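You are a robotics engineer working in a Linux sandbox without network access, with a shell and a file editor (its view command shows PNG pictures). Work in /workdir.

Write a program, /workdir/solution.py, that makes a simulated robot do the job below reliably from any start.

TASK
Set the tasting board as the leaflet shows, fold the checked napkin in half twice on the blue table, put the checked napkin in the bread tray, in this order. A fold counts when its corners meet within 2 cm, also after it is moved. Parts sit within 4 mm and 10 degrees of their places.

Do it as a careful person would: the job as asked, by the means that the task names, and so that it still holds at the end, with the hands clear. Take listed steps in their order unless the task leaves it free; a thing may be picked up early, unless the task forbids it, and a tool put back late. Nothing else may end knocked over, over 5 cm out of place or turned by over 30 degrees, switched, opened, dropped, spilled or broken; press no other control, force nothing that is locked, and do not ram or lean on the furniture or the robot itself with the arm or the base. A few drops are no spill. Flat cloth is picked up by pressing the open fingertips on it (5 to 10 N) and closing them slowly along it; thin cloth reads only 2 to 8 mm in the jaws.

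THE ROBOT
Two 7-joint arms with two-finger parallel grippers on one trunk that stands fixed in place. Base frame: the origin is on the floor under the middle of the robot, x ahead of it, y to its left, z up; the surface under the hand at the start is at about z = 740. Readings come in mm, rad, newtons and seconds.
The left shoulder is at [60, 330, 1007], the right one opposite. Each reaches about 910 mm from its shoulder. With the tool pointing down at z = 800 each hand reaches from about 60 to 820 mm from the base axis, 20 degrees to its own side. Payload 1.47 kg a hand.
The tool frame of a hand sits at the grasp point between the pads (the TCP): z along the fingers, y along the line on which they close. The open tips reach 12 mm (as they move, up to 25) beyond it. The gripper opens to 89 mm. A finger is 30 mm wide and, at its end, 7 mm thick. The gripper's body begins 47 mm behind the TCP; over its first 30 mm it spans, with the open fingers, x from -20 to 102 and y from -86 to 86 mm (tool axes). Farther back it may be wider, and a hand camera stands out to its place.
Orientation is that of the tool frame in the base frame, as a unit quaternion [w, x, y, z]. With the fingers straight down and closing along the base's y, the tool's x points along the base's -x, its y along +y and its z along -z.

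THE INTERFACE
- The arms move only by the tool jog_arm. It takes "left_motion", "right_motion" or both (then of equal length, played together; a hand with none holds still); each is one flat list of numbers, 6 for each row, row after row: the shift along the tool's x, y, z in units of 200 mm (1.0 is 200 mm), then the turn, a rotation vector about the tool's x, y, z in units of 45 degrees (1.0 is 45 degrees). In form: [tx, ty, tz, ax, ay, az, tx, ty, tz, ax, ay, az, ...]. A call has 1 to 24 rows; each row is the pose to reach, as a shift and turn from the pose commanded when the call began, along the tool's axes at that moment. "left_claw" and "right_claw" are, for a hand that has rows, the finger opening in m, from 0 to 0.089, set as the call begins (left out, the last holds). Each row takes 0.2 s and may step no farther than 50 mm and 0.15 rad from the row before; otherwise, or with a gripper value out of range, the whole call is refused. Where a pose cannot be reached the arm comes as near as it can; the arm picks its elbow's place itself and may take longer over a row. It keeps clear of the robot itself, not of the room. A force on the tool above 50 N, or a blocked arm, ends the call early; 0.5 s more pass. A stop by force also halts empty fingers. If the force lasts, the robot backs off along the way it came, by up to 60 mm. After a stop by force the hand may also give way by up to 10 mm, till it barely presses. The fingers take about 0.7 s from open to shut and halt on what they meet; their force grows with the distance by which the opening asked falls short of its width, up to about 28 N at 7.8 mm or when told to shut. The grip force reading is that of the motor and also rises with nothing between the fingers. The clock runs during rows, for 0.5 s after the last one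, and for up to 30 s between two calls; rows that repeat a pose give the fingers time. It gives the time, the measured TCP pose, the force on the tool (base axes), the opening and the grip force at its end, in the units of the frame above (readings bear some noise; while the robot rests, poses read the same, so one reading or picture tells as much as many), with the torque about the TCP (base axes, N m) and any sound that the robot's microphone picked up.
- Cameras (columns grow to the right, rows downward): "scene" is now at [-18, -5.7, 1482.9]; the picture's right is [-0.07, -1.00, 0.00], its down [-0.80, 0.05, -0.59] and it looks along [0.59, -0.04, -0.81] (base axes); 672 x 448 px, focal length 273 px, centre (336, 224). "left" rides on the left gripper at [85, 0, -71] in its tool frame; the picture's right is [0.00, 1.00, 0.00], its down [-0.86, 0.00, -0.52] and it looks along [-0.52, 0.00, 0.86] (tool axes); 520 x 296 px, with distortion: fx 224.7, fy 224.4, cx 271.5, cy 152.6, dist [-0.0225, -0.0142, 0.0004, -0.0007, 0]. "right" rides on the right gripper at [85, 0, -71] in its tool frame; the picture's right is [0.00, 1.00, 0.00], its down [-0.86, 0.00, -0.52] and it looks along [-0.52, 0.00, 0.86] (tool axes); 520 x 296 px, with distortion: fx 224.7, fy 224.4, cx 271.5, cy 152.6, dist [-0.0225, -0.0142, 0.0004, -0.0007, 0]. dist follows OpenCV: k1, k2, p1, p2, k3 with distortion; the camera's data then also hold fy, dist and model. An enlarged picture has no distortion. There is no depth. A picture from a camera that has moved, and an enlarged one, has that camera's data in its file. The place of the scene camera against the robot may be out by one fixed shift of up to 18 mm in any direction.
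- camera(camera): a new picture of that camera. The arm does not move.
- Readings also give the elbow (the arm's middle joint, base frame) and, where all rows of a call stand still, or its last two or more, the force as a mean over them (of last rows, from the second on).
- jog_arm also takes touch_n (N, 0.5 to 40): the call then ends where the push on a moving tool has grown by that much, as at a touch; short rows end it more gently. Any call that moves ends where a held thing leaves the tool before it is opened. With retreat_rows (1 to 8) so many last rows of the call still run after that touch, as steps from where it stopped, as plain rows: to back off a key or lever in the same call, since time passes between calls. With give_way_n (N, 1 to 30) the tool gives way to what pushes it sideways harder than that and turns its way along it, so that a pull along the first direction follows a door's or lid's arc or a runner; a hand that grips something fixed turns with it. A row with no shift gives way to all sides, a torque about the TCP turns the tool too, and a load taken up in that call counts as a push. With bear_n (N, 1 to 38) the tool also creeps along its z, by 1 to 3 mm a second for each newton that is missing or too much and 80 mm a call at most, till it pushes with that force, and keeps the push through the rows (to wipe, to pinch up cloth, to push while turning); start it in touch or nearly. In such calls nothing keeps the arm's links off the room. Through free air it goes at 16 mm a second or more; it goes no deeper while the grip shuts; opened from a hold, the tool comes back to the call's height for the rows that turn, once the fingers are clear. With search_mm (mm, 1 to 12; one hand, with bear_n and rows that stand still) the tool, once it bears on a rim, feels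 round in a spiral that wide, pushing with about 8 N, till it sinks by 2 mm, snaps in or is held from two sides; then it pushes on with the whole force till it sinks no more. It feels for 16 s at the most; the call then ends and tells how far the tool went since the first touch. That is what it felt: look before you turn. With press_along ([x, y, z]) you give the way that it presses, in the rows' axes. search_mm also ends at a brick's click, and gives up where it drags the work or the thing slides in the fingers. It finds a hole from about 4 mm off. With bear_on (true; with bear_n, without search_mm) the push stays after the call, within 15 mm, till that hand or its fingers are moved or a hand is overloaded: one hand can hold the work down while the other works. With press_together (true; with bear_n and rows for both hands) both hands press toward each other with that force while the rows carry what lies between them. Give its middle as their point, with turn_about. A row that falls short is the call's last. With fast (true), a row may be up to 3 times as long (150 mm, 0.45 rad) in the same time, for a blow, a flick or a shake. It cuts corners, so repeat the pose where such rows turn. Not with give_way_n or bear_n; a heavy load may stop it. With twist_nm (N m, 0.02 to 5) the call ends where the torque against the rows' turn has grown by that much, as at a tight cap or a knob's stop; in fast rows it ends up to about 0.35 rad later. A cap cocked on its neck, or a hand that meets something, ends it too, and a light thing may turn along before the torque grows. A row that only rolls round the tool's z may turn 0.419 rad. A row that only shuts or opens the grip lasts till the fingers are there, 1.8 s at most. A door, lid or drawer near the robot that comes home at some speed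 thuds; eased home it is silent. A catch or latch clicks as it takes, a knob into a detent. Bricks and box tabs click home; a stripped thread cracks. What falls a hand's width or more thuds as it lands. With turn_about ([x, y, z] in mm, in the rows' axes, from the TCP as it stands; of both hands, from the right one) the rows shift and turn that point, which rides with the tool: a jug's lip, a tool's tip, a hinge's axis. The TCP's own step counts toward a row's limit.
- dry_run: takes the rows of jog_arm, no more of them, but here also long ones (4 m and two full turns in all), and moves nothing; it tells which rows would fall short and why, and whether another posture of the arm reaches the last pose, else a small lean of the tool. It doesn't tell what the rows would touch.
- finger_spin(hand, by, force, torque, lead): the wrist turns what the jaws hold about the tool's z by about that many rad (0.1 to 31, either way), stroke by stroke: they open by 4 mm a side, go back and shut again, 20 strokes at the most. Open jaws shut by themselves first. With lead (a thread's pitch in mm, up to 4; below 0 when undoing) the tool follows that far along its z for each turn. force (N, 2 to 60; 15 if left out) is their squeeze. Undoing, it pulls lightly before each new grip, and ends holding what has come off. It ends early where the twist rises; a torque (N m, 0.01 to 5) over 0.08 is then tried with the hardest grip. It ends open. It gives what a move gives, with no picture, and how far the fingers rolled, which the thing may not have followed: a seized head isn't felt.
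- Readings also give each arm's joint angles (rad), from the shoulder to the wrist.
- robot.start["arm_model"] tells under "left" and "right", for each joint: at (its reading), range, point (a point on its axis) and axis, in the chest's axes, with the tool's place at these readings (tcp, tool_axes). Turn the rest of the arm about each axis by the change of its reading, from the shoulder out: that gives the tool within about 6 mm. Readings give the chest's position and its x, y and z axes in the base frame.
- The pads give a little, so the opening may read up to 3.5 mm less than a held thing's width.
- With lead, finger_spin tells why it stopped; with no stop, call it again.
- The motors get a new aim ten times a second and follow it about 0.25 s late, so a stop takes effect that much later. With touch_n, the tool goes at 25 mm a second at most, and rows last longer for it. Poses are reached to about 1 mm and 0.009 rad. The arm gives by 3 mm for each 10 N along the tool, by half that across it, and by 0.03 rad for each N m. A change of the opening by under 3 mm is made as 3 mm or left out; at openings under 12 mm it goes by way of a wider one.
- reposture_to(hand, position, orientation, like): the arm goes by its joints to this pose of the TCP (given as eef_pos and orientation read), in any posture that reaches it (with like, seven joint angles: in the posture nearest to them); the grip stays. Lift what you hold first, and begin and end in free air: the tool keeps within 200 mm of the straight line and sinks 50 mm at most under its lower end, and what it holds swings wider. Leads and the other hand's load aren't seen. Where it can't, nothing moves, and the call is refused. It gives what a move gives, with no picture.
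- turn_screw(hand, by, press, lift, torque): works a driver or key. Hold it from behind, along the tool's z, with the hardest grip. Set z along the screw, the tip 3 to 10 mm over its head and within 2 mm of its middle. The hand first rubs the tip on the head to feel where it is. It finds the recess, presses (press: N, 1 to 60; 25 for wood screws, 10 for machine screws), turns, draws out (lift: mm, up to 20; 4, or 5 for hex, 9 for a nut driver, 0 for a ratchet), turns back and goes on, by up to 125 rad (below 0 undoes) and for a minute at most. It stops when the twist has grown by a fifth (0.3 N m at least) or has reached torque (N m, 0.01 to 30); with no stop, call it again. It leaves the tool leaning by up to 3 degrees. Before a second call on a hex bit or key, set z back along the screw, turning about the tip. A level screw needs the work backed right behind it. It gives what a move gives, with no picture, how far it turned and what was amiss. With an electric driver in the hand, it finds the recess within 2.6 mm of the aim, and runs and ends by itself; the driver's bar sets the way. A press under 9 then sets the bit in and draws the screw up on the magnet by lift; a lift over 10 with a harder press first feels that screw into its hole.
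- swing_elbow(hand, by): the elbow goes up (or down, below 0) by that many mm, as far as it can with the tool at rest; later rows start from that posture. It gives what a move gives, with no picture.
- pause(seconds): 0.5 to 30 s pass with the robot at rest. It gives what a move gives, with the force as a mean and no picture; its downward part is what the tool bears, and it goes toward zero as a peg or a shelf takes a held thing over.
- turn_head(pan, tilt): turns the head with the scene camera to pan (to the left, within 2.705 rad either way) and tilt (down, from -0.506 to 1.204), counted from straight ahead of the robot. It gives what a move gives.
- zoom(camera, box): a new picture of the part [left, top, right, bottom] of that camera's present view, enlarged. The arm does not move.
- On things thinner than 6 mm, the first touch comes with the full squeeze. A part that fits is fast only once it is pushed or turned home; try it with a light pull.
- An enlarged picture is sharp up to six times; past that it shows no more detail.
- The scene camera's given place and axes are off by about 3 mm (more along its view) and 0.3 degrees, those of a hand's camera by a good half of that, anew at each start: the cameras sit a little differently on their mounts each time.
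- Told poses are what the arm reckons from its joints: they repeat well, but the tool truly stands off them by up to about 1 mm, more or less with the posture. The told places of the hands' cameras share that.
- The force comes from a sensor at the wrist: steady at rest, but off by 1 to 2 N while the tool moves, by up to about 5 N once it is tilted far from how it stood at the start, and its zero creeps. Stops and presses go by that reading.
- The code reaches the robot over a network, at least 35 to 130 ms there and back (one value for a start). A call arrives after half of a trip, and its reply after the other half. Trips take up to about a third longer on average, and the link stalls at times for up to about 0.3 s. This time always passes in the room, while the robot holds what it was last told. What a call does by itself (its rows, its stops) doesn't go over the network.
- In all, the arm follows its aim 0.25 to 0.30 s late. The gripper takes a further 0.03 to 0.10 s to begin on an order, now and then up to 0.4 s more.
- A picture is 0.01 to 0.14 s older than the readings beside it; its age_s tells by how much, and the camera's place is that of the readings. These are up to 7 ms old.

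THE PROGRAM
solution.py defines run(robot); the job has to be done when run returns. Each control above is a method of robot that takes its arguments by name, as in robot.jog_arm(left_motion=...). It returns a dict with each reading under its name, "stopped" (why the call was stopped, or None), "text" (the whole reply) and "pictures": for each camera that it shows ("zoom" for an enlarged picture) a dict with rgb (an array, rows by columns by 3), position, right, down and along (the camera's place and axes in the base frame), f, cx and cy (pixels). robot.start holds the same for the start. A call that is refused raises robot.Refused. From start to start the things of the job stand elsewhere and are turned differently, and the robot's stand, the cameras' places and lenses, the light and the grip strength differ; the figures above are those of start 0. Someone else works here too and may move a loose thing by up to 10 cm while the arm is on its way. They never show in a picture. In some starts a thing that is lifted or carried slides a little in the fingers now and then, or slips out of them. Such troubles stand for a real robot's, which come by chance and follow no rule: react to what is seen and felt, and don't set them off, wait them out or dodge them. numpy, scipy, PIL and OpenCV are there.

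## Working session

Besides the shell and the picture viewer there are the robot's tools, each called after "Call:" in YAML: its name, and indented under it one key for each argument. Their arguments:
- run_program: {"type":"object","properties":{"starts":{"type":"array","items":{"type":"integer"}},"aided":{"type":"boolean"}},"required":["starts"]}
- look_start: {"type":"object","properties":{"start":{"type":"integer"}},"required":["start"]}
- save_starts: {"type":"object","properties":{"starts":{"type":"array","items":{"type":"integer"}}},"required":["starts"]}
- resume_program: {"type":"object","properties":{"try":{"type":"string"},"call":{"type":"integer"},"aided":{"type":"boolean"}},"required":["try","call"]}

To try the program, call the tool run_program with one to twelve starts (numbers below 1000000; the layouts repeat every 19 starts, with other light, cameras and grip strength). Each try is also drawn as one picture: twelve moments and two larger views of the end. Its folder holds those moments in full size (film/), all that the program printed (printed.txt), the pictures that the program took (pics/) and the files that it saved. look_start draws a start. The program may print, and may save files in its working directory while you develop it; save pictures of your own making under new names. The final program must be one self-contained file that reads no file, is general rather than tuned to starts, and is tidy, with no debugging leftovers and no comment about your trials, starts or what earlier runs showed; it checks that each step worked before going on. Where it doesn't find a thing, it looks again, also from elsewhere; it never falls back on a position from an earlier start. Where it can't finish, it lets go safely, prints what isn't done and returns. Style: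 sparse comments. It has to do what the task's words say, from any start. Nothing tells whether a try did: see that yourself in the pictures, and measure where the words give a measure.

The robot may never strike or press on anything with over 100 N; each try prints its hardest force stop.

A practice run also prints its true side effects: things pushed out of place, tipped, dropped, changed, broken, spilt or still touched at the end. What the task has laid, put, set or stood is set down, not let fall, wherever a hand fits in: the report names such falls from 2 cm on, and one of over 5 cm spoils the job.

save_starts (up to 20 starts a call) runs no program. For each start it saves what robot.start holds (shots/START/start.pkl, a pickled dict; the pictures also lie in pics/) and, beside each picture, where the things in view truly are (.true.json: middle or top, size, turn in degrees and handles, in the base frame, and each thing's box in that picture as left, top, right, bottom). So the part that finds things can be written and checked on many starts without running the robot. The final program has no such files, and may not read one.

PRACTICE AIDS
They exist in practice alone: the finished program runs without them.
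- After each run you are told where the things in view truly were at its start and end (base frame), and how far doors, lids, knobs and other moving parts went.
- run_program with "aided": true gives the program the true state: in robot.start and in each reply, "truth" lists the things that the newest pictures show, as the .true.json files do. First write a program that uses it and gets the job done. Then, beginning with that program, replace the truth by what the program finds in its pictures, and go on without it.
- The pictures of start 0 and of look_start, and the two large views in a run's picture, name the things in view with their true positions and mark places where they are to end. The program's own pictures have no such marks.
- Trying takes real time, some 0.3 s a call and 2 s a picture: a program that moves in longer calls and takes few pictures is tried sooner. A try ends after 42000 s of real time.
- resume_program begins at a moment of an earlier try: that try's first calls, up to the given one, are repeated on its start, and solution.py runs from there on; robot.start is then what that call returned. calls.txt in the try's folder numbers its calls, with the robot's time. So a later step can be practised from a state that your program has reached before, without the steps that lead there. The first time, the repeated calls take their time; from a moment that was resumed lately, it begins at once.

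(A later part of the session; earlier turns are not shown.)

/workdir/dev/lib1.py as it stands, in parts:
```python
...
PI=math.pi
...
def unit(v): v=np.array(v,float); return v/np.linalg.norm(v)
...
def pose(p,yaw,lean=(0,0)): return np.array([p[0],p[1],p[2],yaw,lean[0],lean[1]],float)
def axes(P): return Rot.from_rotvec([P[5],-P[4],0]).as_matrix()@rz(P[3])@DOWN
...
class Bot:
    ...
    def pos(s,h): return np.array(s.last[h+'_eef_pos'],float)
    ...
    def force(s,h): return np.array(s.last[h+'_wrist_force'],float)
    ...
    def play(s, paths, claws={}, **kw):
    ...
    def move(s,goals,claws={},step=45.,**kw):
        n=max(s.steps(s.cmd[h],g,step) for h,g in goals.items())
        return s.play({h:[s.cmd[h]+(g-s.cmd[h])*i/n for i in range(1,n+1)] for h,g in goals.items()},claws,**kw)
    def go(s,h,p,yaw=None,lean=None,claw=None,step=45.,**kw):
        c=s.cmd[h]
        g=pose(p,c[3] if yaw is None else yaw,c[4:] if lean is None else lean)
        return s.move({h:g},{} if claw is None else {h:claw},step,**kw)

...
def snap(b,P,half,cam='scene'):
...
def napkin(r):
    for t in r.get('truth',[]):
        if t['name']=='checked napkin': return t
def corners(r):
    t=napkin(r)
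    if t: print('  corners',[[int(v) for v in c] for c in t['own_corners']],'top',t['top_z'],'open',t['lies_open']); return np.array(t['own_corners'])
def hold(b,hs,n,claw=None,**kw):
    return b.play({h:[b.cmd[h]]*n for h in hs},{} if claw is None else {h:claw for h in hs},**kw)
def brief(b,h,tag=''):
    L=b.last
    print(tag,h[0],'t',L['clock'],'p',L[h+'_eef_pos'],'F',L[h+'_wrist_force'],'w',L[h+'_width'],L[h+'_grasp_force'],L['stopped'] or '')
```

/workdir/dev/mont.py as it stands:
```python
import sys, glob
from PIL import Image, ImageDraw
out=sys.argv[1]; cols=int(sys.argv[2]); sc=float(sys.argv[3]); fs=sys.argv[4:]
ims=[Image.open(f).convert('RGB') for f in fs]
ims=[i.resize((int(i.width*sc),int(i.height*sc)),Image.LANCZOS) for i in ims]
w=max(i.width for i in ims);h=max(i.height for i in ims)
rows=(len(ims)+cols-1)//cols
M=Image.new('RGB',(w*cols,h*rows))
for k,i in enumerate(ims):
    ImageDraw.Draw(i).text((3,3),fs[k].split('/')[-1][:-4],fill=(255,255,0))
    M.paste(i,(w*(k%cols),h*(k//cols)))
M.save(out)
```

Call:
run_program:
  starts: [0]
  aided: true

```text
start 0: the program ran to its end; ended at 75 s after 63 calls; force stops 0; side effects: none; picture: runs/007_start0/film.png
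truly, at the start (base frame, mm): beer tasting board middle [652.0, -414.0, 751.0], turned -76.0 degrees; tasting glass middle [509.0, -237.0, 784.0], turned 14.0 degrees; wheat beer card middle [370.0, -408.0, 770.0], turned -90.0 degrees; tasting glass middle [485.0, -345.0, 784.0], turned -122.0 degrees; pale beer card middle [370.0, -275.0, 770.0], turned -90.0 degrees; tasting glass middle [328.0, -417.0, 784.0], turned -3.0 degrees; amber beer card middle [370.0, -474.0, 770.0], turned -90.0 degrees; tasting glass middle [508.0, -478.0, 784.0], turned 24.0 degrees; hoppy beer card middle [370.0, -342.0, 770.0], turned -90.0 degrees; checked napkin middle [516.0, 5.0, 740.0], its own corners [[325.0, 186.0, 741.0], [338.0, -176.0, 741.0], [698.0, -170.0, 741.0], [685.0, 193.0, 741.0]], 100% lying open; blue table top [645.0, -30.0, 740.0], turned -90.0 degrees; bread tray top [602.0, 366.0, 745.0], turned -98.0 degrees; leaflet middle [867.0, -378.0, 873.0], turned -86.0 degrees
truly, at the end (base frame, mm): beer tasting board middle [652.0, -414.0, 751.0], turned -76.0 degrees; tasting glass middle [509.0, -237.0, 784.0], turned 14.0 degrees; wheat beer card middle [370.0, -408.0, 770.0], turned -90.0 degrees; tasting glass middle [485.0, -345.0, 784.0], turned -122.0 degrees; pale beer card middle [370.0, -275.0, 770.0], turned -90.0 degrees; tasting glass middle [328.0, -417.0, 784.0], turned -3.0 degrees; amber beer card middle [370.0, -474.0, 770.0], turned -90.0 degrees; tasting glass middle [508.0, -478.0, 784.0], turned 24.0 degrees; hoppy beer card middle [370.0, -342.0, 770.0], turned -90.0 degrees; checked napkin middle [552.0, 14.0, 745.0], its own corners [[642.0, 103.0, 743.0], [361.0, -62.0, 741.0], [686.0, -151.0, 741.0], [658.0, 211.0, 741.0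]], 64% lying open; blue table top [645.0, -30.0, 740.0], turned -90.0 degrees; bread tray top [602.0, 366.0, 745.0], turned -98.0 degrees; bread tray middle [602.0, 366.0, 755.0], turned -98.0 degrees
89 l t 16.5 p [379.8, 289.8, 752.7] F [0.2, 0.2, 0.3] w 88.8 0.3 
70 l t 21.2 p [379.9, 289.7, 759.0] F [0.4, -0.1, 0.5] w 70.0 0.0 
60 l t 25.8 p [379.7, 289.8, 761.4] F [0.5, 0.4, 1.4] w 60.0 0.5 
50 l t 30.3 p [380.6, 289.7, 763.3] F [0.2, 0.3, 0.5] w 50.0 0.0 
40 l t 34.3 p [379.8, 289.8, 764.4] F [0.2, 0.0, 0.3] w 40.0 0.1 
30 l t 38.8 p [379.6, 290.7, 765.1] F [0.1, -0.1, 0.3] w 30.0 0.1 
20 l t 43.2 p [379.3, 289.6, 765.5] F [0.0, -0.1, 0.2] w 20.0 0.1 
10 l t 47.7 p [380.4, 290.4, 765.4] F [0.1, -0.3, 0.3] w 10.0 0.0 
0 l t 51.6 p [380.1, 289.9, 764.6] F [0.2, -0.2, 0.2] w 0.0 23.0 
 l t 57.7 p [355.3, 160.0, 764.5] F [0.0, -0.3, 1.1] w 50.5 0.2 stopped in row 1 (left hand): the force on the tool changed by as much as was asked; the commanded pose now lies on the row's line, as far along as the tool got
 l t 59.5 p [355.0, 159.8, 764.3] F [0.2, 0.7, 5.7] w 50.5 0.7 
 l t 60.7 p [355.7, 159.2, 765.7] F [0.0, -1.0, 5.4] w 40.0 0.4 
 l t 61.9 p [355.8, 159.6, 766.5] F [-0.5, -0.4, 7.6] w 30.5 1.3 
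 l t 63.3 p [355.4, 159.1, 766.8] F [-1.0, -0.7, 8.0] w 17.5 0.3 
 l t 64.4 p [355.8, 159.4, 766.6] F [0.2, -0.4, 6.8] w 8.0 1.3 
 l t 65.6 p [355.8, 159.5, 766.3] F [-0.2, 1.2, 6.9] w 2.0 17.9 
 l t 66.4 p [364.0, 160.5, 797.5] F [-0.1, -0.2, 0.1] w 2.0 17.7 
 l t 67.7 p [448.3, 160.7, 897.5] F [0.2, -0.3, 0.0] w 2.0 17.6 
  corners [[447, 184, 868], [341, -89, 741], [685, -153, 741], [661, 210, 741]] top 886.0 open 0.77
 l t 70.3 p [598.5, 100.5, 817.5] F [0.0, -0.1, 0.3] w 2.0 17.9 
  corners [[597, 123, 788], [351, -73, 741], [685, -153, 741], [660, 210, 741]] top 806.0 open 0.68
 l t 71.5 p [628.6, 79.7, 772.9] F [-0.1, -0.3, 0.8] w 2.0 18.0 
 l t 74.8 p [628.0, 80.4, 872.3] F [-0.1, 0.0, -0.1] w 50.5 0.0 
  corners [[642, 103, 743], [361, -62, 741], [686, -151, 741], [658, 211, 741]] top 780.0 open 0.64
```

```bash
cd /workdir; R=$(ls -d runs/* | tail -1); head -4 $R/printed.txt; python3 dev/mont.py pics/m.png 3 0.66 $R/pics/*zoom.png
```

```text
89 l t 16.5 p [379.8, 289.8, 752.7] F [0.2, 0.2, 0.3] w 88.8 0.3 
70 l t 21.2 p [379.9, 289.7, 759.0] F [0.4, -0.1, 0.5] w 70.0 0.0 
60 l t 25.8 p [379.7, 289.8, 761.4] F [0.5, 0.4, 1.4] w 60.0 0.5 
50 l t 30.3 p [380.6, 289.7, 763.3] F [0.2, 0.3, 0.5] w 50.0 0.0 
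```

View /workdir/pics/m.png

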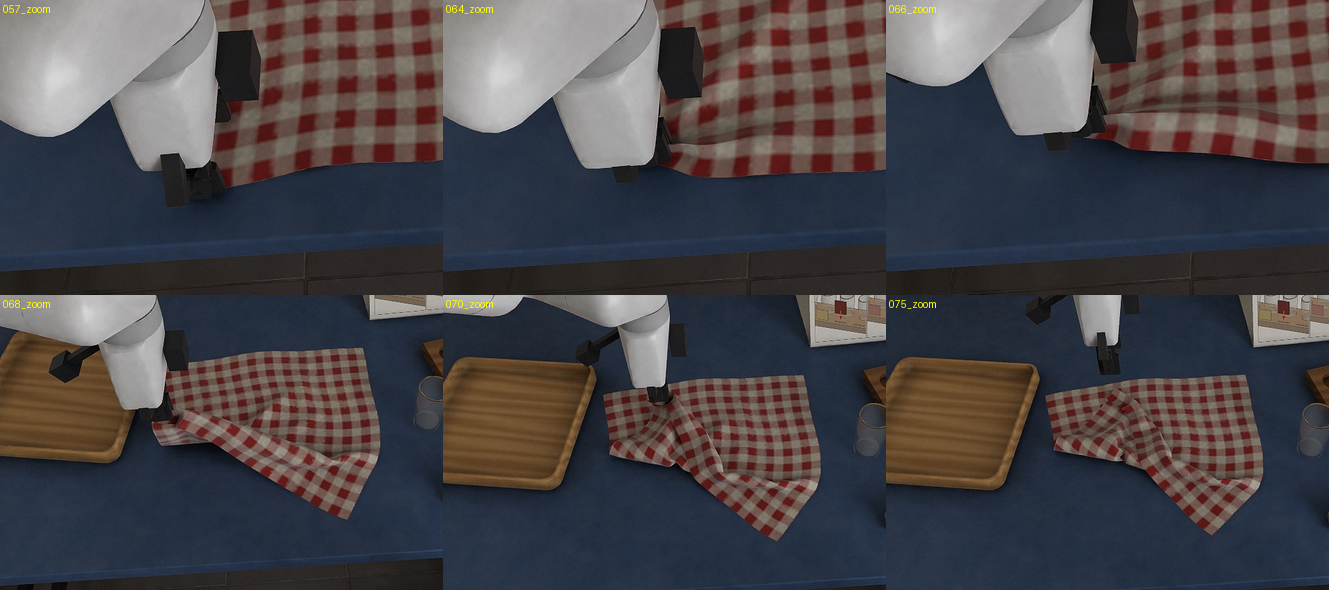

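```bash
cd /workdir; cat >> dev/lib1.py <<'E'
def variant(n):
    import os
    k=0
    while True:
        try:
            os.close(os.open(f'/tmp/variant_{k}',os.O_CREAT|os.O_EXCL)); print('VARIANT',k%n); return k%n
        except FileExistsError: k+=1
def ext(w): return float(np.interp(w,[0,10,20,30,40,50,60,70,89],[24.6,25.2,25.3,25,24.3,23.2,21.4,19,12.5]))
def tcp_for(tip,yaw,lean,w):
    """TCP pose that puts the lowest fingertip edge at tip"""
    P=pose(tip,yaw,lean); R=axes(P)
    s=-np.sign(R[2,0]) if abs(R[2,0])>0.03 else 0
    P[:3]-=R@np.array([s*TIPW,0,ext(w)])
    return P
TIPW=8.
def press(b,h,F,zmin):
    c=b.cmd[h].copy(); c[2]=zmin
    b.move({h:c},touch_n=2.5)
def settle(b,hs,F,claw=None):
    g={}
    for h in hs:
        c=b.cmd[h].copy(); c[2]-=np.clip((F-(b.force(h)[2]-b.f0[h][2]))*0.25,-2,2); g[h]=[c,c]
    b.play(g,{} if claw is None else {h:claw for h in hs})
def pinch(b,spec,w,F=7,ws=None):
    """spec: hand->(tip,yaw,lean)"""
    G={h:tcp_for(np.array([t[0],t[1],741.]),y,l,w) for h,(t,y,l) in spec.items()}
    up=np.array([0,0,1,0,0,0.])
    b.move({h:g+up*90 for h,g in G.items()},{h:w for h in G})
    b.move({h:g+up*14 for h,g in G.items()})
    hold(b,list(G),1)
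    b.f0={h:b.force(h) for h in G}
    for h in G: press(b,h,F,G[h][2]-12); print('  touch dz',round(b.pos(h)[2]-G[h][2],1))
    for i in range(2): settle(b,list(G),F)
    for h in G: brief(b,h,'pressed')
    for ww in (ws or list(np.arange(w-10,5,-10))+[0]):
        settle(b,list(G),F,ww)
    hold(b,list(G),2)
    for h in G: brief(b,h,'shut')
E
cat dev/lib1.py > solution.py; cat >> solution.py <<'E'
def run(robot):
    b=Bot(robot); v=variant(4)
    C=np.array(napkin(robot.start)['own_corners']); c=C.mean(0)
    get=lambda sx,sy: C[np.argmax((C-c)@[sx,sy,0])]
    FL,FR,NL,NR=get(1,1),get(1,-1),get(-1,1),get(-1,-1)
    ex=unit(FL+FR-NL-NR); ey=np.cross([0,0,1],ex); a=math.atan2(ex[1],ex[0])
    b.move({'left':pose([480,200,950],PI),'right':pose([480,-200,950],PI)})
    t0,t1,w,ix,iy,yl,yr=[(0.5,0.95,36,12,24,PI,PI),(0,0,30,14,17,PI/2,1.5*PI),(0.,0.95,30,12,20,PI,PI),(0,0,40,12,17,PI/2,1.5*PI)][v]
    if v==2: t0=0.25
    tips={'left':FL-ex*ix-ey*iy,'right':FR-ex*ix+ey*iy}
    ends={'left':NL+ex*ix-ey*iy,'right':NR+ex*ix+ey*iy}
    yaw={'left':yl+a,'right':yr+a}
    pinch(b,{h:(tips[h],yaw[h],ex[:2]*t0) for h in tips},w)
    N=30; paths={h:[] for h in tips}
    for i in range(1,N+1):
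        s=i/N
        for h in tips:
            p=tips[h]+(ends[h]-tips[h])*(1-math.cos(PI*s))/2
            p[2]=742+125*math.sin(PI*s)+8*s
            paths[h].append(tcp_for(p,yaw[h],ex[:2]*(t0+(t1-t0)*s),0))
    b.play({h:p[:15] for h,p in paths.items()}); corners(snap(b,c,110))
    b.play({h:p[15:] for h,p in paths.items()})
    for h in tips: brief(b,h,'down')
    robot.camera(camera='left')
    corners(snap(b,c,110))
    hold(b,list(tips),3,claw=30)
    b.move({h:b.cmd[h]+[-30,0,40,0,0,0] for h in tips},step=15)
    b.move({'left':pose([450,380,1000],PI),'right':pose([450,-380,1000],PI)})
    corners(snap(b,c-ex*60,90))
E
rm -f /tmp/variant_*
```

```text
(no output)
```

Call:
run_program:
  starts: [0,19,38,57]
  aided: true

```text
start 0: the program ran to its end; ended at 33 s after 22 calls; force stops 0; side effects: none; picture: runs/008_start0/film.png
truly, at the start (base frame, mm): beer tasting board middle [652.0, -414.0, 751.0], turned -76.0 degrees; tasting glass middle [509.0, -237.0, 784.0], turned 14.0 degrees; wheat beer card middle [370.0, -408.0, 770.0], turned -90.0 degrees; tasting glass middle [485.0, -345.0, 784.0], turned -122.0 degrees; pale beer card middle [370.0, -275.0, 770.0], turned -90.0 degrees; tasting glass middle [328.0, -417.0, 784.0], turned -3.0 degrees; amber beer card middle [370.0, -474.0, 770.0], turned -90.0 degrees; tasting glass middle [508.0, -478.0, 784.0], turned 24.0 degrees; hoppy beer card middle [370.0, -342.0, 770.0], turned -90.0 degrees; checked napkin middle [516.0, 5.0, 740.0], its own corners [[325.0, 186.0, 741.0], [338.0, -176.0, 741.0], [698.0, -170.0, 741.0], [685.0, 193.0, 741.0]], 100% lying open; blue table top [645.0, -30.0, 740.0], turned -90.0 degrees; bread tray top [602.0, 366.0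, 745.0], turned -98.0 degrees; leaflet middle [867.0, -378.0, 873.0], turned -86.0 degrees
truly, at the end (base frame, mm): beer tasting board middle [652.0, -414.0, 751.0], turned -76.0 degrees; tasting glass middle [509.0, -237.0, 784.0], turned 14.0 degrees; wheat beer card middle [370.0, -408.0, 770.0], turned -90.0 degrees; tasting glass middle [485.0, -345.0, 784.0], turned -122.0 degrees; pale beer card middle [370.0, -275.0, 770.0], turned -90.0 degrees; tasting glass middle [328.0, -417.0, 784.0], turned -3.0 degrees; amber beer card middle [370.0, -474.0, 770.0], turned -90.0 degrees; tasting glass middle [508.0, -478.0, 784.0], turned 24.0 degrees; hoppy beer card middle [370.0, -342.0, 770.0], turned -90.0 degrees; checked napkin middle [412.0, 3.0, 743.0], its own corners [[345.0, 186.0, 741.0], [354.0, -175.0, 741.0], [363.0, -167.0, 745.0], [347.0, 181.0, 747.0]], 49% lying open; blue table top [645.0, -30.0, 740.0], turned -90.0 degrees; bread tray top [602.0, 366.0, 745.0], turned -98.0 degrees; bread tray middle [602.0, 366.0, 755.0], turned -98.0 degrees; leaflet middle [867.0, -378.0, 873.0], turned -86.0 degrees
VARIANT 1
  touch dz 0.9
  touch dz 0.4
pressed l t 15.3 p [671.4, 174.8, 766.7] F [-0.4, 0.2, 2.9] w 30.0 0.4 
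pressed r t 15.3 p [683.8, -153.6, 766.3] F [-0.7, -0.1, 3.1] w 30.0 0.4 
shut l t 19.8 p [672.5, 174.0, 766.5] F [-1.1, -0.4, 6.5] w 2.0 27.8 
shut r t 19.8 p [684.0, -152.9, 765.9] F [-1.2, 0.5, 5.1] w 2.0 21.4 
  corners [[341, 188, 741], [355, -175, 741], [518, -168, 869], [504, 184, 867]] top 882.0 open 0.58
down l t 27.0 p [338.7, 169.5, 774.5] F [0.3, 0.1, 0.4] w 2.0 27.9 
down r t 27.0 p [352.0, -159.1, 773.9] F [-0.3, 0.4, 0.2] w 2.0 21.0 
  corners [[348, 185, 740], [354, -175, 741], [353, -172, 748], [338, 181, 746]] top 762.0 open 0.48
  corners [[345, 186, 741], [354, -175, 741], [363, -167, 745], [347, 181, 747]] top 758.0 open 0.49

start 19: the program ran to its end; ended at 39 s after 22 calls; force stops 0; side effects: none; picture: runs/008_start19/film.png
truly, at the start (base frame, mm): beer tasting board middle [652.0, -414.0, 751.0], turned -76.0 degrees; tasting glass middle [509.0, -237.0, 784.0], turned 14.0 degrees; wheat beer card middle [370.0, -408.0, 770.0], turned -90.0 degrees; tasting glass middle [485.0, -345.0, 784.0], turned -122.0 degrees; pale beer card middle [370.0, -275.0, 770.0], turned -90.0 degrees; tasting glass middle [328.0, -417.0, 784.0], turned -3.0 degrees; amber beer card middle [370.0, -474.0, 770.0], turned -90.0 degrees; tasting glass middle [508.0, -478.0, 784.0], turned 24.0 degrees; hoppy beer card middle [370.0, -342.0, 770.0], turned -90.0 degrees; checked napkin middle [516.0, 5.0, 740.0], its own corners [[325.0, 186.0, 741.0], [338.0, -176.0, 741.0], [698.0, -170.0, 741.0], [685.0, 193.0, 741.0]], 100% lying open; blue table top [645.0, -30.0, 740.0], turned -90.0 degrees; bread tray top [602.0, 366.0, 745.0], turned -98.0 degrees; leaflet middle [867.0, -378.0, 873.0], turned -86.0 degrees
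truly, at the end (base frame, mm): beer tasting board middle [652.0, -414.0, 751.0], turned -76.0 degrees; tasting glass middle [509.0, -237.0, 784.0], turned 14.0 degrees; wheat beer card middle [370.0, -408.0, 770.0], turned -90.0 degrees; tasting glass middle [485.0, -345.0, 784.0], turned -122.0 degrees; pale beer card middle [370.0, -275.0, 770.0], turned -90.0 degrees; tasting glass middle [328.0, -417.0, 784.0], turned -3.0 degrees; amber beer card middle [370.0, -474.0, 770.0], turned -90.0 degrees; tasting glass middle [508.0, -478.0, 784.0], turned 24.0 degrees; hoppy beer card middle [370.0, -342.0, 770.0], turned -90.0 degrees; checked napkin middle [436.0, 47.0, 743.0], its own corners [[277.0, 183.0, 741.0], [377.0, -164.0, 741.0], [631.0, 34.0, 741.0], [316.0, 188.0, 742.0]], 61% lying open; blue table top [645.0, -30.0, 740.0], turned -90.0 degrees; bread tray top [602.0, 366.0, 745.0], turned -98.0 degrees; bread tray middle [602.0, 366.0, 755.0], turned -98.0 degrees
VARIANT 2
  touch dz 1.7
  touch dz 1.8
pressed l t 15.9 p [675.1, 171.8, 768.8] F [-1.3, 0.1, 4.8] w 30.0 0.3 
pressed r t 15.9 p [688.5, -150.5, 768.8] F [-1.2, 0.1, 5.5] w 30.0 0.1 
shut l t 25.6 p [675.5, 171.1, 768.7] F [-0.4, -0.7, 5.0] w 1.6 26.8 
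shut r t 25.6 p [688.4, -149.9, 768.4] F [-0.2, 1.0, 6.0] w 0.3 0.2 
  corners [[302, 187, 741], [370, -171, 741], [691, -44, 741], [506, 187, 861]] top 877.0 open 0.76
down l t 33.6 p [322.3, 165.4, 771.7] F [-1.8, -1.1, 3.7] w 1.6 27.2 
down r t 33.6 p [333.6, -156.1, 770.3] F [-0.2, 1.4, 1.7] w 0.3 0.0 
  corners [[280, 186, 741], [376, -164, 741], [631, 34, 741], [332, 184, 748]] top 766.0 open 0.62
SHORT left [ 450.    380.   1000.      3.14    0.      0.  ] [335.6 223.  861.5] [0.831, -0.874, -0.564, 3.161, -1.576, 0.614, 1.637]
SHORT right [ 450.   -380.   1000.      3.14    0.      0.  ] [ 358.3 -239.6  881.3] [0.452, -0.777, -0.295, 3.117, -1.047, 0.337, 1.096]
  corners [[277, 183, 741], [377, -164, 741], [631, 34, 741], [316, 188, 742]] top 764.0 open 0.61

start 38: the program ran to its end; ended at 46 s after 23 calls; force stops 0; side effects: none; picture: runs/008_start38/film.png
truly, at the start (base frame, mm): beer tasting board middle [652.0, -415.0, 751.0], turned -76.0 degrees; tasting glass middle [509.0, -237.0, 784.0], turned 14.0 degrees; wheat beer card middle [370.0, -408.0, 770.0], turned -90.0 degrees; tasting glass middle [485.0, -345.0, 784.0], turned -122.0 degrees; pale beer card middle [370.0, -276.0, 770.0], turned -90.0 degrees; tasting glass middle [328.0, -417.0, 784.0], turned -3.0 degrees; amber beer card middle [370.0, -474.0, 770.0], turned -90.0 degrees; tasting glass middle [508.0, -478.0, 784.0], turned 24.0 degrees; hoppy beer card middle [370.0, -342.0, 770.0], turned -90.0 degrees; checked napkin middle [516.0, 5.0, 740.0], its own corners [[325.0, 186.0, 741.0], [338.0, -176.0, 741.0], [698.0, -171.0, 741.0], [685.0, 193.0, 741.0]], 100% lying open; blue table top [645.0, -30.0, 740.0], turned -90.0 degrees; bread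 tray top [602.0, 366.0, 745.0], turned -98.0 degrees
truly, at the end (base frame, mm): beer tasting board middle [652.0, -415.0, 751.0], turned -76.0 degrees; tasting glass middle [509.0, -237.0, 784.0], turned 14.0 degrees; wheat beer card middle [370.0, -408.0, 770.0], turned -90.0 degrees; tasting glass middle [485.0, -345.0, 784.0], turned -122.0 degrees; pale beer card middle [370.0, -276.0, 770.0], turned -90.0 degrees; tasting glass middle [328.0, -417.0, 784.0], turned -3.0 degrees; amber beer card middle [370.0, -474.0, 770.0], turned -90.0 degrees; tasting glass middle [508.0, -478.0, 784.0], turned 24.0 degrees; hoppy beer card middle [370.0, -342.0, 770.0], turned -90.0 degrees; checked napkin middle [413.0, 4.0, 743.0], its own corners [[345.0, 187.0, 741.0], [360.0, -176.0, 741.0], [358.0, -170.0, 743.0], [318.0, 183.0, 755.0]], 53% lying open; blue table top [645.0, -30.0, 740.0], turned -90.0 degrees; bread tray top [602.0, 366.0, 745.0], turned -98.0 degrees; bread tray middle [602.0, 366.0, 755.0], turned -98.0 degrees; leaflet middle [866.0, -378.0, 873.0], turned -86.0 degrees
VARIANT 3
  touch dz 0.4
  touch dz -0.2
pressed l t 16.0 p [674.0, 175.5, 765.5] F [-0.5, 0.3, 3.3] w 40.0 0.5 
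pressed r t 16.0 p [686.1, -154.4, 764.7] F [-0.8, -0.4, 4.4] w 40.8 1.0 
shut l t 31.4 p [674.3, 174.7, 766.2] F [-1.1, -0.4, 6.3] w 2.4 7.3 
shut r t 31.4 p [686.2, -154.0, 765.6] F [-0.9, -0.1, 6.2] w 2.4 4.6 
  corners [[344, 187, 741], [361, -176, 741], [519, -170, 870], [504, 186, 871]] top 885.0 open 0.57
down l t 39.2 p [337.1, 168.7, 774.6] F [-0.3, -0.1, 0.2] w 2.4 6.9 
down r t 39.2 p [350.0, -158.9, 774.4] F [0.4, -0.1, -0.2] w 2.4 4.5 
  corners [[346, 186, 741], [359, -176, 741], [351, -173, 750], [336, 182, 750]] top 764.0 open 0.49
  corners [[345, 187, 741], [360, -176, 741], [358, -170, 743], [318, 183, 755]] top 765.0 open 0.53

start 57: the program ran to its end; ended at 48 s after 23 calls; force stops 0; side effects: none; picture: runs/008_start57/film.png
truly, at the start (base frame, mm): beer tasting board middle [652.0, -414.0, 751.0], turned -76.0 degrees; tasting glass middle [509.0, -237.0, 784.0], turned 14.0 degrees; wheat beer card middle [370.0, -408.0, 770.0], turned -90.0 degrees; tasting glass middle [485.0, -345.0, 784.0], turned -122.0 degrees; pale beer card middle [370.0, -275.0, 770.0], turned -90.0 degrees; tasting glass middle [328.0, -417.0, 784.0], turned -3.0 degrees; amber beer card middle [370.0, -474.0, 770.0], turned -90.0 degrees; tasting glass middle [508.0, -478.0, 784.0], turned 24.0 degrees; hoppy beer card middle [370.0, -342.0, 770.0], turned -90.0 degrees; checked napkin middle [516.0, 5.0, 740.0], its own corners [[325.0, 186.0, 741.0], [338.0, -176.0, 741.0], [698.0, -170.0, 741.0], [685.0, 193.0, 741.0]], 100% lying open; blue table top [645.0, -30.0, 740.0], turned -90.0 degrees; bread tray top [602.0, 366.0, 745.0], turned -98.0 degrees
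truly, at the end (base frame, mm): beer tasting board middle [652.0, -414.0, 751.0], turned -76.0 degrees; tasting glass middle [509.0, -237.0, 784.0], turned 14.0 degrees; wheat beer card middle [370.0, -408.0, 770.0], turned -90.0 degrees; tasting glass middle [485.0, -345.0, 784.0], turned -122.0 degrees; pale beer card middle [370.0, -275.0, 770.0], turned -90.0 degrees; tasting glass middle [328.0, -417.0, 784.0], turned -3.0 degrees; amber beer card middle [370.0, -474.0, 770.0], turned -90.0 degrees; tasting glass middle [508.0, -478.0, 784.0], turned 24.0 degrees; hoppy beer card middle [370.0, -342.0, 770.0], turned -90.0 degrees; checked napkin middle [397.0, 8.0, 743.0], its own corners [[316.0, 184.0, 741.0], [356.0, -174.0, 741.0], [362.0, -150.0, 743.0], [350.0, 173.0, 744.0]], 47% lying open; blue table top [645.0, -30.0, 740.0], turned -90.0 degrees; bread tray top [602.0, 366.0, 745.0], turned -98.0 degrees; bread tray middle [602.0, 366.0, 755.0], turned -98.0 degrees; leaflet middle [867.0, -378.0, 873.0], turned -86.0 degrees
VARIANT 0
  touch dz 2.9
  touch dz 4.3
pressed l t 15.9 p [669.3, 168.0, 769.1] F [-0.9, -0.4, 4.8] w 36.5 0.6 
pressed r t 15.9 p [680.6, -146.7, 770.5] F [-0.7, 0.7, 3.0] w 36.0 0.4 
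SHORT right [ 6.8030e+02 -1.4690e+02  7.6605e+02  3.1600e+00  5.0000e-01  1.0000e-02] [ 680.7 -142.7  770.6] [-0.012, 0.705, 0.297, 1.822, -1.114, 0.283, 1.18]
shut l t 31.7 p [669.3, 165.1, 769.6] F [-0.9, -2.8, 5.4] w 1.7 25.7 
shut r t 31.7 p [680.7, -142.7, 770.6] F [-1.1, 3.5, 5.6] w 4.9 2.4 
  corners [[323, 184, 741], [355, -178, 741], [526, -150, 867], [507, 174, 853]] top 878.0 open 0.56
down l t 39.3 p [321.3, 159.9, 771.9] F [0.5, -5.5, 0.3] w 1.7 25.5 
down r t 39.3 p [333.5, -151.1, 769.1] F [-0.8, 5.1, 3.5] w 5.2 4.3 
  corners [[317, 185, 741], [357, -175, 741], [358, -151, 749], [347, 168, 742]] top 759.0 open 0.47
  corners [[316, 184, 741], [356, -174, 741], [362, -150, 743], [350, 173, 744]] top 758.0 open 0.47
```

```bash
cd /workdir
python3 dev/mont.py pics/m.png 3 0.66 runs/008_start0/pics/0[1-9]*.png runs/008_start38/pics/0[1-9]*.png; ls runs/008_start0/pics/*.png
```

```text
runs/008_start0/pics/000_left.png
runs/008_start0/pics/000_right.png
runs/008_start0/pics/000_scene.png
runs/008_start0/pics/018_scene.png
runs/008_start0/pics/019_zoom.png
runs/008_start0/pics/021_left.png
runs/008_start0/pics/022_zoom.png
runs/008_start0/pics/027_zoom.png
```

```bash
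cd /workdir; python3 dev/mont.py pics/m.png 3 0.66 runs/008_start0/pics/02[127]*.png $(ls runs/008_start38/pics/*.png | tail -3)
```

```text
(no output)
```

View /workdir/pics/m.png

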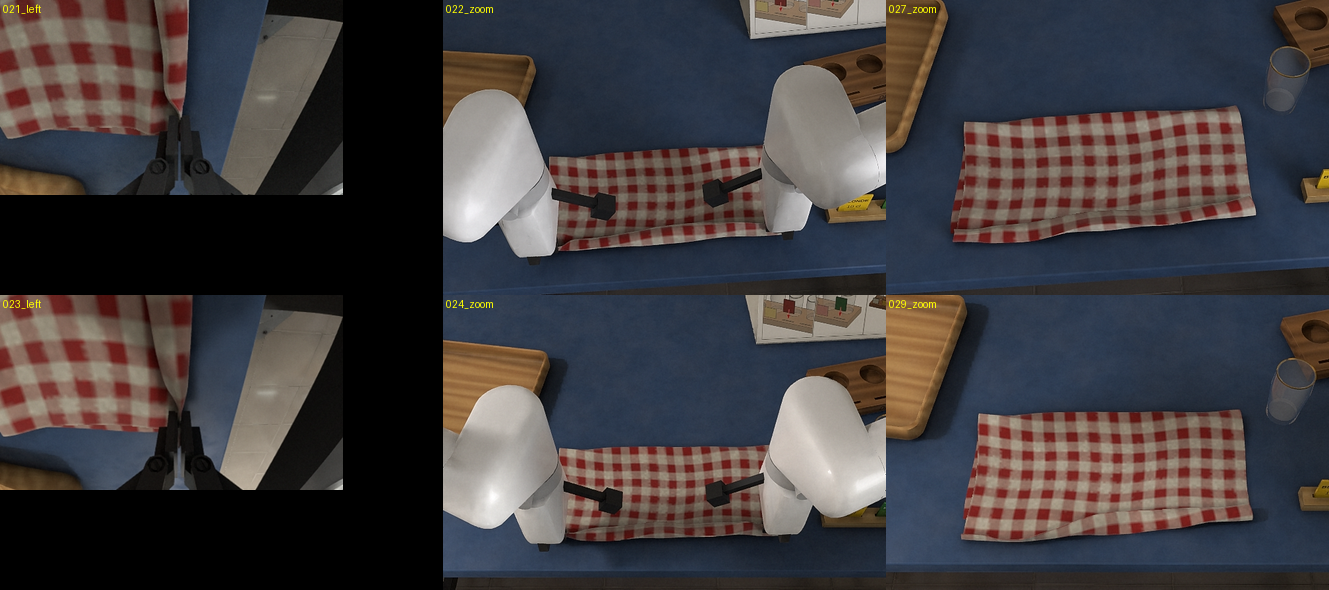

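```bash
cd /workdir; cat dev/lib1.py > solution.py; cat >> solution.py <<'E'
def frame(C):
    c=C.mean(0)
    get=lambda sx,sy: C[np.argmax((C-c)@[sx,sy,0])].copy()
    FL,FR,NL,NR=get(1,1),get(1,-1),get(-1,1),get(-1,-1)
    ex=FL+FR-NL-NR; ex[2]=0; ex=unit(ex); ey=np.cross([0,0,1],ex); a=math.atan2(ex[1],ex[0])
    return c,FL,FR,NL,NR,ex,ey,a
def arc(b,tips,ends,yaw,l0,l1,H,zend,N=30):
    paths={h:[] for h in tips}
    for i in range(1,N+1):
        s=i/N
        for h in tips:
            p=tips[h]+(ends[h]-tips[h])*(1-math.cos(PI*s))/2
            p[2]=742+H*math.sin(PI*s)+(zend-742)*s
            paths[h].append(tcp_for(p,yaw[h],np.array(l0)+(np.array(l1)-l0)*s,0))
    b.play(paths)
def release(b,hs,d,w,up):
    hold(b,hs,3,claw=w)
    b.move({h:b.cmd[h]+[d[0]*45,d[1]*45,up,0,0,0] for h in hs},step=8)
    b.move({h:b.cmd[h]+[0,0,80,0,0,0] for h in hs})
def run(robot):
    b=Bot(robot); v=variant(4)
    C=np.array(napkin(robot.start)['own_corners'])
    c,FL,FR,NL,NR,ex,ey,a=frame(C)
    b.move({'left':pose([480,200,950],PI/2),'right':pose([480,-200,950],1.5*PI)})
    din,w,zend,rw,up,din2,w2,t2=[(29,30,750,12,0,36,40,0),(18,24,750,12,0,26,30,0),(14,24,750,12,0,36,40,0.7),(22,30,756,12,-4,50,56,0.7)][v]
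    iy=17; ix=din-w/2
    tips={'left':FL-ex*ix-ey*iy,'right':FR-ex*ix+ey*iy}
    ends={'left':NL+ex*(w/2+8)-ey*iy,'right':NR+ex*(w/2+8)+ey*iy}
    yaw={'left':PI/2+a,'right':1.5*PI+a}
    pinch(b,{h:(tips[h],yaw[h],(0,0)) for h in tips},w,ws=[w-8,w/2-3,0])
    arc(b,tips,ends,yaw,(0,0),(0,0),125,zend)
    corners(snap(b,c,110))
    release(b,list(tips),-ex,rw,up)
    b.move({'left':pose([400,330,950],PI),'right':pose([400,-380,1000],PI)})
    C2=corners(snap(b,c-ex*60,90))
    h='left'
    o=np.argsort(C2@ey); R=C2[o[:2]].mean(0); L=C2[o[2:]].mean(0)
    tips={h:R+ex*85+ey*(din2-w2/2)}; ends={h:L+ex*85-ey*(w2/2+10)}
    b.go(h,tips[h]+[0,0,200])
    pinch(b,{h:(tips[h],PI+a,(0,0))},w2,ws=list(np.arange(w2-8,8,-8))+[0])
    arc(b,tips,ends,{h:PI+a},(0,0),-ey[:2]*t2,125,zend+6)
    robot.camera(camera=h)
    corners(snap(b,c-ex*60,90))
    release(b,[h],ey,rw+6,up)
    b.go(h,[450,450,1000],PI,(0,0))
    corners(snap(b,c-ex*60+ey*90,60))
E
sed -i 's/print(.  touch dz.*$//; s/for h in G: brief(b,h,.pressed.)/pass/' solution.py dev/lib1.py
rm -f /tmp/variant_*
```

```text
(no output)
```

Call:
run_program:
  starts: [0,19,38,57]
  aided: true

```text
start 0: the program ran to its end; ended at 80 s after 45 calls; force stops 0; side effects: none; picture: runs/009_start0/film.png
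truly, at the start (base frame, mm): beer tasting board middle [652.0, -414.0, 751.0], turned -76.0 degrees; tasting glass middle [509.0, -237.0, 784.0], turned 14.0 degrees; wheat beer card middle [370.0, -408.0, 770.0], turned -90.0 degrees; tasting glass middle [485.0, -345.0, 784.0], turned -122.0 degrees; pale beer card middle [370.0, -275.0, 770.0], turned -90.0 degrees; tasting glass middle [328.0, -417.0, 784.0], turned -3.0 degrees; amber beer card middle [370.0, -474.0, 770.0], turned -90.0 degrees; tasting glass middle [508.0, -478.0, 784.0], turned 24.0 degrees; hoppy beer card middle [370.0, -342.0, 770.0], turned -90.0 degrees; checked napkin middle [516.0, 5.0, 740.0], its own corners [[325.0, 186.0, 741.0], [338.0, -176.0, 741.0], [698.0, -170.0, 741.0], [685.0, 193.0, 741.0]], 100% lying open; blue table top [645.0, -30.0, 740.0], turned -90.0 degrees; bread tray top [602.0, 366.0, 745.0], turned -98.0 degrees; leaflet middle [867.0, -378.0, 873.0], turned -86.0 degrees
truly, at the end (base frame, mm): beer tasting board middle [652.0, -414.0, 751.0], turned -76.0 degrees; tasting glass middle [509.0, -237.0, 784.0], turned 14.0 degrees; wheat beer card middle [370.0, -408.0, 770.0], turned -90.0 degrees; tasting glass middle [485.0, -345.0, 784.0], turned -122.0 degrees; pale beer card middle [370.0, -275.0, 770.0], turned -90.0 degrees; tasting glass middle [328.0, -417.0, 784.0], turned -3.0 degrees; amber beer card middle [370.0, -474.0, 770.0], turned -90.0 degrees; tasting glass middle [508.0, -478.0, 784.0], turned 24.0 degrees; hoppy beer card middle [370.0, -342.0, 770.0], turned -90.0 degrees; checked napkin middle [545.0, 82.0, 745.0], its own corners [[353.0, 160.0, 741.0], [543.0, -37.0, 741.0], [664.0, 115.0, 743.0], [713.0, 147.0, 741.0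]], 46% lying open; blue table top [645.0, -30.0, 740.0], turned -90.0 degrees; bread tray top [602.0, 367.0, 745.0], turned -98.0 degrees; bread tray middle [602.0, 367.0, 755.0], turned -98.0 degrees
VARIANT 3
shut l t 27.5 p [678.9, 174.5, 766.3] F [-0.7, 0.4, 5.4] w 0.5 1.1 
shut r t 27.5 p [692.4, -152.6, 766.0] F [-1.2, 0.2, 6.2] w 0.5 1.3 
  corners [[336, 186, 741], [351, -177, 741], [710, -167, 742], [695, 190, 741]] top 742.0 open 1.0
  corners [[336, 186, 741], [351, -177, 741], [710, -167, 742], [695, 190, 741]] top 742.0 open 1.0
SHORT left [ 615.09 -148.47  941.5     3.14    0.      0.  ] [ 598.7 -114.7  941. ] [0.609, 1.1, 0.361, 0.442, -0.323, 1.625, 0.759]
SHORT left [ 615.09 -148.47  853.12    3.16    0.      0.  ] [ 603.1 -124.4  912.1] [0.634, 1.157, 0.304, 0.414, -0.279, 1.581, 0.763]
SHORT left [ 615.09 -148.47  777.12    3.16    0.      0.  ] [ 609.8 -139.4  822. ] [0.661, 1.297, 0.222, 0.412, -0.213, 1.438, 0.759]
SHORT left [ 610.1  -139.5   759.72    3.15    0.     -0.  ] [ 611.3 -140.4  766. ] [0.648, 1.3, 0.201, 0.565, -0.204, 1.276, 0.77]
shut l t 62.6 p [610.8, -141.0, 766.4] F [0.0, -0.4, 6.6] w 2.0 27.7 
SHORT left [ 6.0227e+02  1.3596e+02  8.5232e+02  3.1600e+00  1.0000e-02 -5.6000e-01] [601.7 136.1 846.1] [-0.14, 0.473, 0.36, 1.895, 0.576, 0.778, -0.213]
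  corners [[353, 160, 741], [543, -37, 741], [668, 116, 742], [713, 147, 741]] top 780.0 open 0.45
  corners [[353, 160, 741], [543, -37, 741], [664, 115, 743], [713, 147, 741]] top 776.0 open 0.46

start 19: the program ran to its end; ended at 82 s after 43 calls; force stops 0; side effects: none; picture: runs/009_start19/film.png
truly, at the start (base frame, mm): beer tasting board middle [652.0, -414.0, 751.0], turned -76.0 degrees; tasting glass middle [509.0, -237.0, 784.0], turned 14.0 degrees; wheat beer card middle [370.0, -408.0, 770.0], turned -90.0 degrees; tasting glass middle [485.0, -345.0, 784.0], turned -122.0 degrees; pale beer card middle [370.0, -275.0, 770.0], turned -90.0 degrees; tasting glass middle [328.0, -417.0, 784.0], turned -3.0 degrees; amber beer card middle [370.0, -474.0, 770.0], turned -90.0 degrees; tasting glass middle [508.0, -478.0, 784.0], turned 24.0 degrees; hoppy beer card middle [370.0, -342.0, 770.0], turned -90.0 degrees; checked napkin middle [516.0, 5.0, 740.0], its own corners [[325.0, 186.0, 741.0], [338.0, -176.0, 741.0], [698.0, -170.0, 741.0], [685.0, 193.0, 741.0]], 100% lying open; blue table top [645.0, -30.0, 740.0], turned -90.0 degrees; bread tray top [602.0, 366.0, 745.0], turned -98.0 degrees; leaflet middle [867.0, -378.0, 873.0], turned -86.0 degrees
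truly, at the end (base frame, mm): beer tasting board middle [652.0, -414.0, 751.0], turned -76.0 degrees; tasting glass middle [509.0, -237.0, 784.0], turned 14.0 degrees; wheat beer card middle [370.0, -408.0, 770.0], turned -90.0 degrees; tasting glass middle [485.0, -345.0, 784.0], turned -122.0 degrees; pale beer card middle [370.0, -275.0, 770.0], turned -90.0 degrees; tasting glass middle [328.0, -417.0, 784.0], turned -3.0 degrees; amber beer card middle [370.0, -474.0, 770.0], turned -90.0 degrees; tasting glass middle [508.0, -478.0, 784.0], turned 24.0 degrees; hoppy beer card middle [370.0, -342.0, 770.0], turned -90.0 degrees; checked napkin middle [407.0, 107.0, 746.0], its own corners [[348.0, 171.0, 741.0], [403.0, 126.0, 743.0], [425.0, 132.0, 748.0], [302.0, 157.0, 754.0]], 28% lying open; blue table top [645.0, -30.0, 740.0], turned -90.0 degrees; bread tray top [602.0, 366.0, 745.0], turned -98.0 degrees; bread tray middle [602.0, 366.0, 755.0], turned -98.0 degrees
VARIANT 0
shut l t 31.4 p [672.9, 174.5, 766.0] F [-0.6, -0.6, 5.4] w 2.4 4.2 
shut r t 31.4 p [684.4, -152.9, 766.2] F [-1.1, 0.6, 6.7] w 2.4 3.4 
  corners [[350, 189, 740], [354, -174, 740], [361, -174, 748], [349, 184, 749]] top 763.0 open 0.48
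  corners [[344, 189, 741], [354, -174, 741], [296, -175, 749], [301, 182, 754]] top 756.0 open 0.6
shut l t 67.3 p [411.4, -157.3, 766.4] F [-0.7, 2.1, 6.9] w 6.8 2.9 
  corners [[349, 170, 741], [399, 108, 743], [416, 93, 751], [302, 157, 753]] top 782.0 open 0.25
  corners [[348, 171, 741], [403, 126, 743], [425, 132, 748], [302, 157, 754]] top 770.0 open 0.28

start 38: the program crashed; ended at 66 s after 36 calls; force stops 0; side effects: bread napkin is still touched; picture: runs/009_start38/film.png
truly, at the start (base frame, mm): beer tasting board middle [652.0, -415.0, 751.0], turned -76.0 degrees; tasting glass middle [509.0, -237.0, 784.0], turned 14.0 degrees; wheat beer card middle [370.0, -408.0, 770.0], turned -90.0 degrees; tasting glass middle [485.0, -345.0, 784.0], turned -122.0 degrees; pale beer card middle [370.0, -276.0, 770.0], turned -90.0 degrees; tasting glass middle [328.0, -417.0, 784.0], turned -3.0 degrees; amber beer card middle [370.0, -474.0, 770.0], turned -90.0 degrees; tasting glass middle [508.0, -478.0, 784.0], turned 24.0 degrees; hoppy beer card middle [370.0, -342.0, 770.0], turned -90.0 degrees; checked napkin middle [516.0, 5.0, 740.0], its own corners [[325.0, 186.0, 741.0], [338.0, -176.0, 741.0], [698.0, -171.0, 741.0], [685.0, 193.0, 741.0]], 100% lying open; blue table top [645.0, -30.0, 740.0], turned -90.0 degrees; bread tray top [602.0, 366.0, 745.0], turned -98.0 degrees
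truly, at the end (base frame, mm): beer tasting board middle [652.0, -415.0, 751.0], turned -76.0 degrees; tasting glass middle [509.0, -237.0, 784.0], turned 14.0 degrees; wheat beer card middle [370.0, -408.0, 770.0], turned -90.0 degrees; tasting glass middle [485.0, -345.0, 784.0], turned -122.0 degrees; pale beer card middle [370.0, -276.0, 770.0], turned -90.0 degrees; tasting glass middle [328.0, -417.0, 784.0], turned -3.0 degrees; amber beer card middle [370.0, -474.0, 770.0], turned -90.0 degrees; tasting glass middle [508.0, -478.0, 784.0], turned 24.0 degrees; hoppy beer card middle [370.0, -342.0, 770.0], turned -90.0 degrees; checked napkin middle [538.0, -21.0, 742.0], its own corners [[353.0, 165.0, 741.0], [372.0, -199.0, 741.0], [682.0, -203.0, 741.0], [711.0, 154.0, 741.0]], 95% lying open; blue table top [645.0, -30.0, 740.0], turned -90.0 degrees; bread tray top [602.0, 366.0, 745.0], turned -98.0 degrees; leaflet middle [866.0, -378.0, 873.0], turned -86.0 degrees
VARIANT 2
shut l t 28.7 p [683.7, 174.9, 766.1] F [-1.1, -0.3, 4.8] w 0.0 0.7 
shut r t 28.7 p [696.1, -153.3, 765.3] F [-1.1, -0.1, 5.3] w 0.0 3.1 
  corners [[338, 187, 741], [351, -176, 741], [710, -169, 741], [698, 192, 741]] top 742.0 open 1.0
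  corners [[338, 187, 741], [351, -176, 741], [710, -169, 741], [698, 192, 741]] top 742.0 open 1.0
SHORT left [ 615.22 -155.09  941.      3.14    0.      0.  ] [ 597.2 -117.6  941.1] [0.627, 1.145, 0.386, 0.358, -0.349, 1.662, 0.757]
SHORT left [ 615.22 -155.09  855.3     3.16    0.      0.  ] [ 599.5 -124.2  920.2] [0.653, 1.197, 0.305, 0.312, -0.284, 1.641, 0.75]
SHORT left [ 615.22 -155.09  779.3     3.16    0.      0.  ] [ 607.1 -138.6  851.3] [0.658, 1.262, 0.265, 0.394, -0.26, 1.491, 0.771]
shut l t 64.7 p [607.9, -140.2, 766.3] F [0.0, -0.8, 5.9] w 2.0 25.5 
SHORT left [ 6.0439e+02  1.4381e+02  8.4752e+02  3.1600e+00  1.0000e-02 -5.6000e-01] [ 609.8 -146.4  770.3] [0.667, 1.405, 0.251, 0.363, -0.244, 1.374, 0.77]
Traceback (most recent call last):
  File "solution.py", line 162, in run
    arc(b,tips,ends,{h:PI+a},(0,0),-ey[:2]*t2,125,zend+6)
    ~~~^^^^^^^^^^^^^^^^^^^^^^^^^^^^^^^^^^^^^^^^^^^^^^^^^^
  File "solution.py", line 136, in arc
    b.play(paths)
    ~~~~~~^^^^^^^
  File "solution.py", line 40, in play
    s.last = s.r.jog_arm(**a)
             ~~~~~~~~~~~^^^^^
Refused: row 1 steps farther than a row can; nothing moved

start 57: the program crashed; ended at 63 s after 35 calls; force stops 0; side effects: none; picture: runs/009_start57/film.png
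truly, at the start (base frame, mm): beer tasting board middle [652.0, -414.0, 751.0], turned -76.0 degrees; tasting glass middle [509.0, -237.0, 784.0], turned 14.0 degrees; wheat beer card middle [370.0, -408.0, 770.0], turned -90.0 degrees; tasting glass middle [485.0, -345.0, 784.0], turned -122.0 degrees; pale beer card middle [370.0, -275.0, 770.0], turned -90.0 degrees; tasting glass middle [328.0, -417.0, 784.0], turned -3.0 degrees; amber beer card middle [370.0, -474.0, 770.0], turned -90.0 degrees; tasting glass middle [508.0, -478.0, 784.0], turned 24.0 degrees; hoppy beer card middle [370.0, -342.0, 770.0], turned -90.0 degrees; checked napkin middle [516.0, 5.0, 740.0], its own corners [[325.0, 186.0, 741.0], [338.0, -176.0, 741.0], [698.0, -170.0, 741.0], [685.0, 193.0, 741.0]], 100% lying open; blue table top [645.0, -30.0, 740.0], turned -90.0 degrees; bread tray top [602.0, 366.0, 745.0], turned -98.0 degrees
truly, at the end (base frame, mm): beer tasting board middle [652.0, -414.0, 751.0], turned -76.0 degrees; tasting glass middle [509.0, -237.0, 784.0], turned 14.0 degrees; wheat beer card middle [370.0, -408.0, 770.0], turned -90.0 degrees; tasting glass middle [485.0, -345.0, 784.0], turned -122.0 degrees; pale beer card middle [370.0, -275.0, 770.0], turned -90.0 degrees; tasting glass middle [328.0, -417.0, 784.0], turned -3.0 degrees; amber beer card middle [370.0, -474.0, 770.0], turned -90.0 degrees; tasting glass middle [508.0, -478.0, 784.0], turned 24.0 degrees; hoppy beer card middle [370.0, -342.0, 770.0], turned -90.0 degrees; checked napkin middle [531.0, -3.0, 740.0], its own corners [[342.0, 180.0, 741.0], [352.0, -183.0, 741.0], [710.0, -179.0, 741.0], [700.0, 180.0, 741.0]], 100% lying open; blue table top [645.0, -30.0, 740.0],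 turned -90.0 degrees; bread tray top [602.0, 366.0, 745.0], turned -98.0 degrees; leaflet middle [867.0, -378.0, 873.0], turned -86.0 degrees
VARIANT 1
shut l t 27.1 p [679.5, 175.3, 765.4] F [-0.7, -0.8, 5.1] w 0.0 11.3 
shut r t 27.1 p [692.1, -152.6, 766.3] F [-0.8, 0.7, 4.8] w 0.0 9.7 
  corners [[337, 188, 741], [349, -176, 741], [709, -168, 741], [697, 190, 741]] top 742.0 open 1.0
  corners [[337, 188, 741], [349, -176, 741], [709, -168, 741], [697, 190, 741]] top 742.0 open 1.0
SHORT left [ 613.79 -159.47  941.      3.14    0.      0.  ] [ 595.2 -120.1  941.5] [0.641, 1.096, 0.264, 0.44, -0.236, 1.618, 0.749]
SHORT left [ 613.79 -159.47  856.      3.16    0.      0.  ] [ 597.1 -123.1  931.7] [0.646, 1.094, 0.23, 0.468, -0.206, 1.585, 0.747]
SHORT left [ 613.79 -159.47  780.      3.16    0.      0.  ] [ 603.7 -138.1  865.1] [0.668, 1.227, 0.206, 0.414, -0.197, 1.503, 0.759]
shut l t 61.6 p [605.0, -139.3, 764.9] F [-0.1, 1.0, 5.6] w 0.0 21.2 
SHORT left [603.52 134.5  851.27   3.16   0.     0.  ] [ 606.9 -146.5  768.4] [0.677, 1.41, 0.229, 0.353, -0.227, 1.384, 0.77]
Traceback (most recent call last):
  File "solution.py", line 162, in run
    arc(b,tips,ends,{h:PI+a},(0,0),-ey[:2]*t2,125,zend+6)
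    ~~~^^^^^^^^^^^^^^^^^^^^^^^^^^^^^^^^^^^^^^^^^^^^^^^^^^
  File "solution.py", line 136, in arc
    b.play(paths)
    ~~~~~~^^^^^^^
  File "solution.py", line 40, in play
    s.last = s.r.jog_arm(**a)
             ~~~~~~~~~~~^^^^^
Refused: row 1 steps farther than a row can; nothing moved
```

```bash
cd /workdir; python3 dev/mont.py pics/m.png 4 0.5 $(for s in 0 19 38 57; do ls runs/009_start$s/pics/*.png | tail -4; done)
```

```text
(no output)
```

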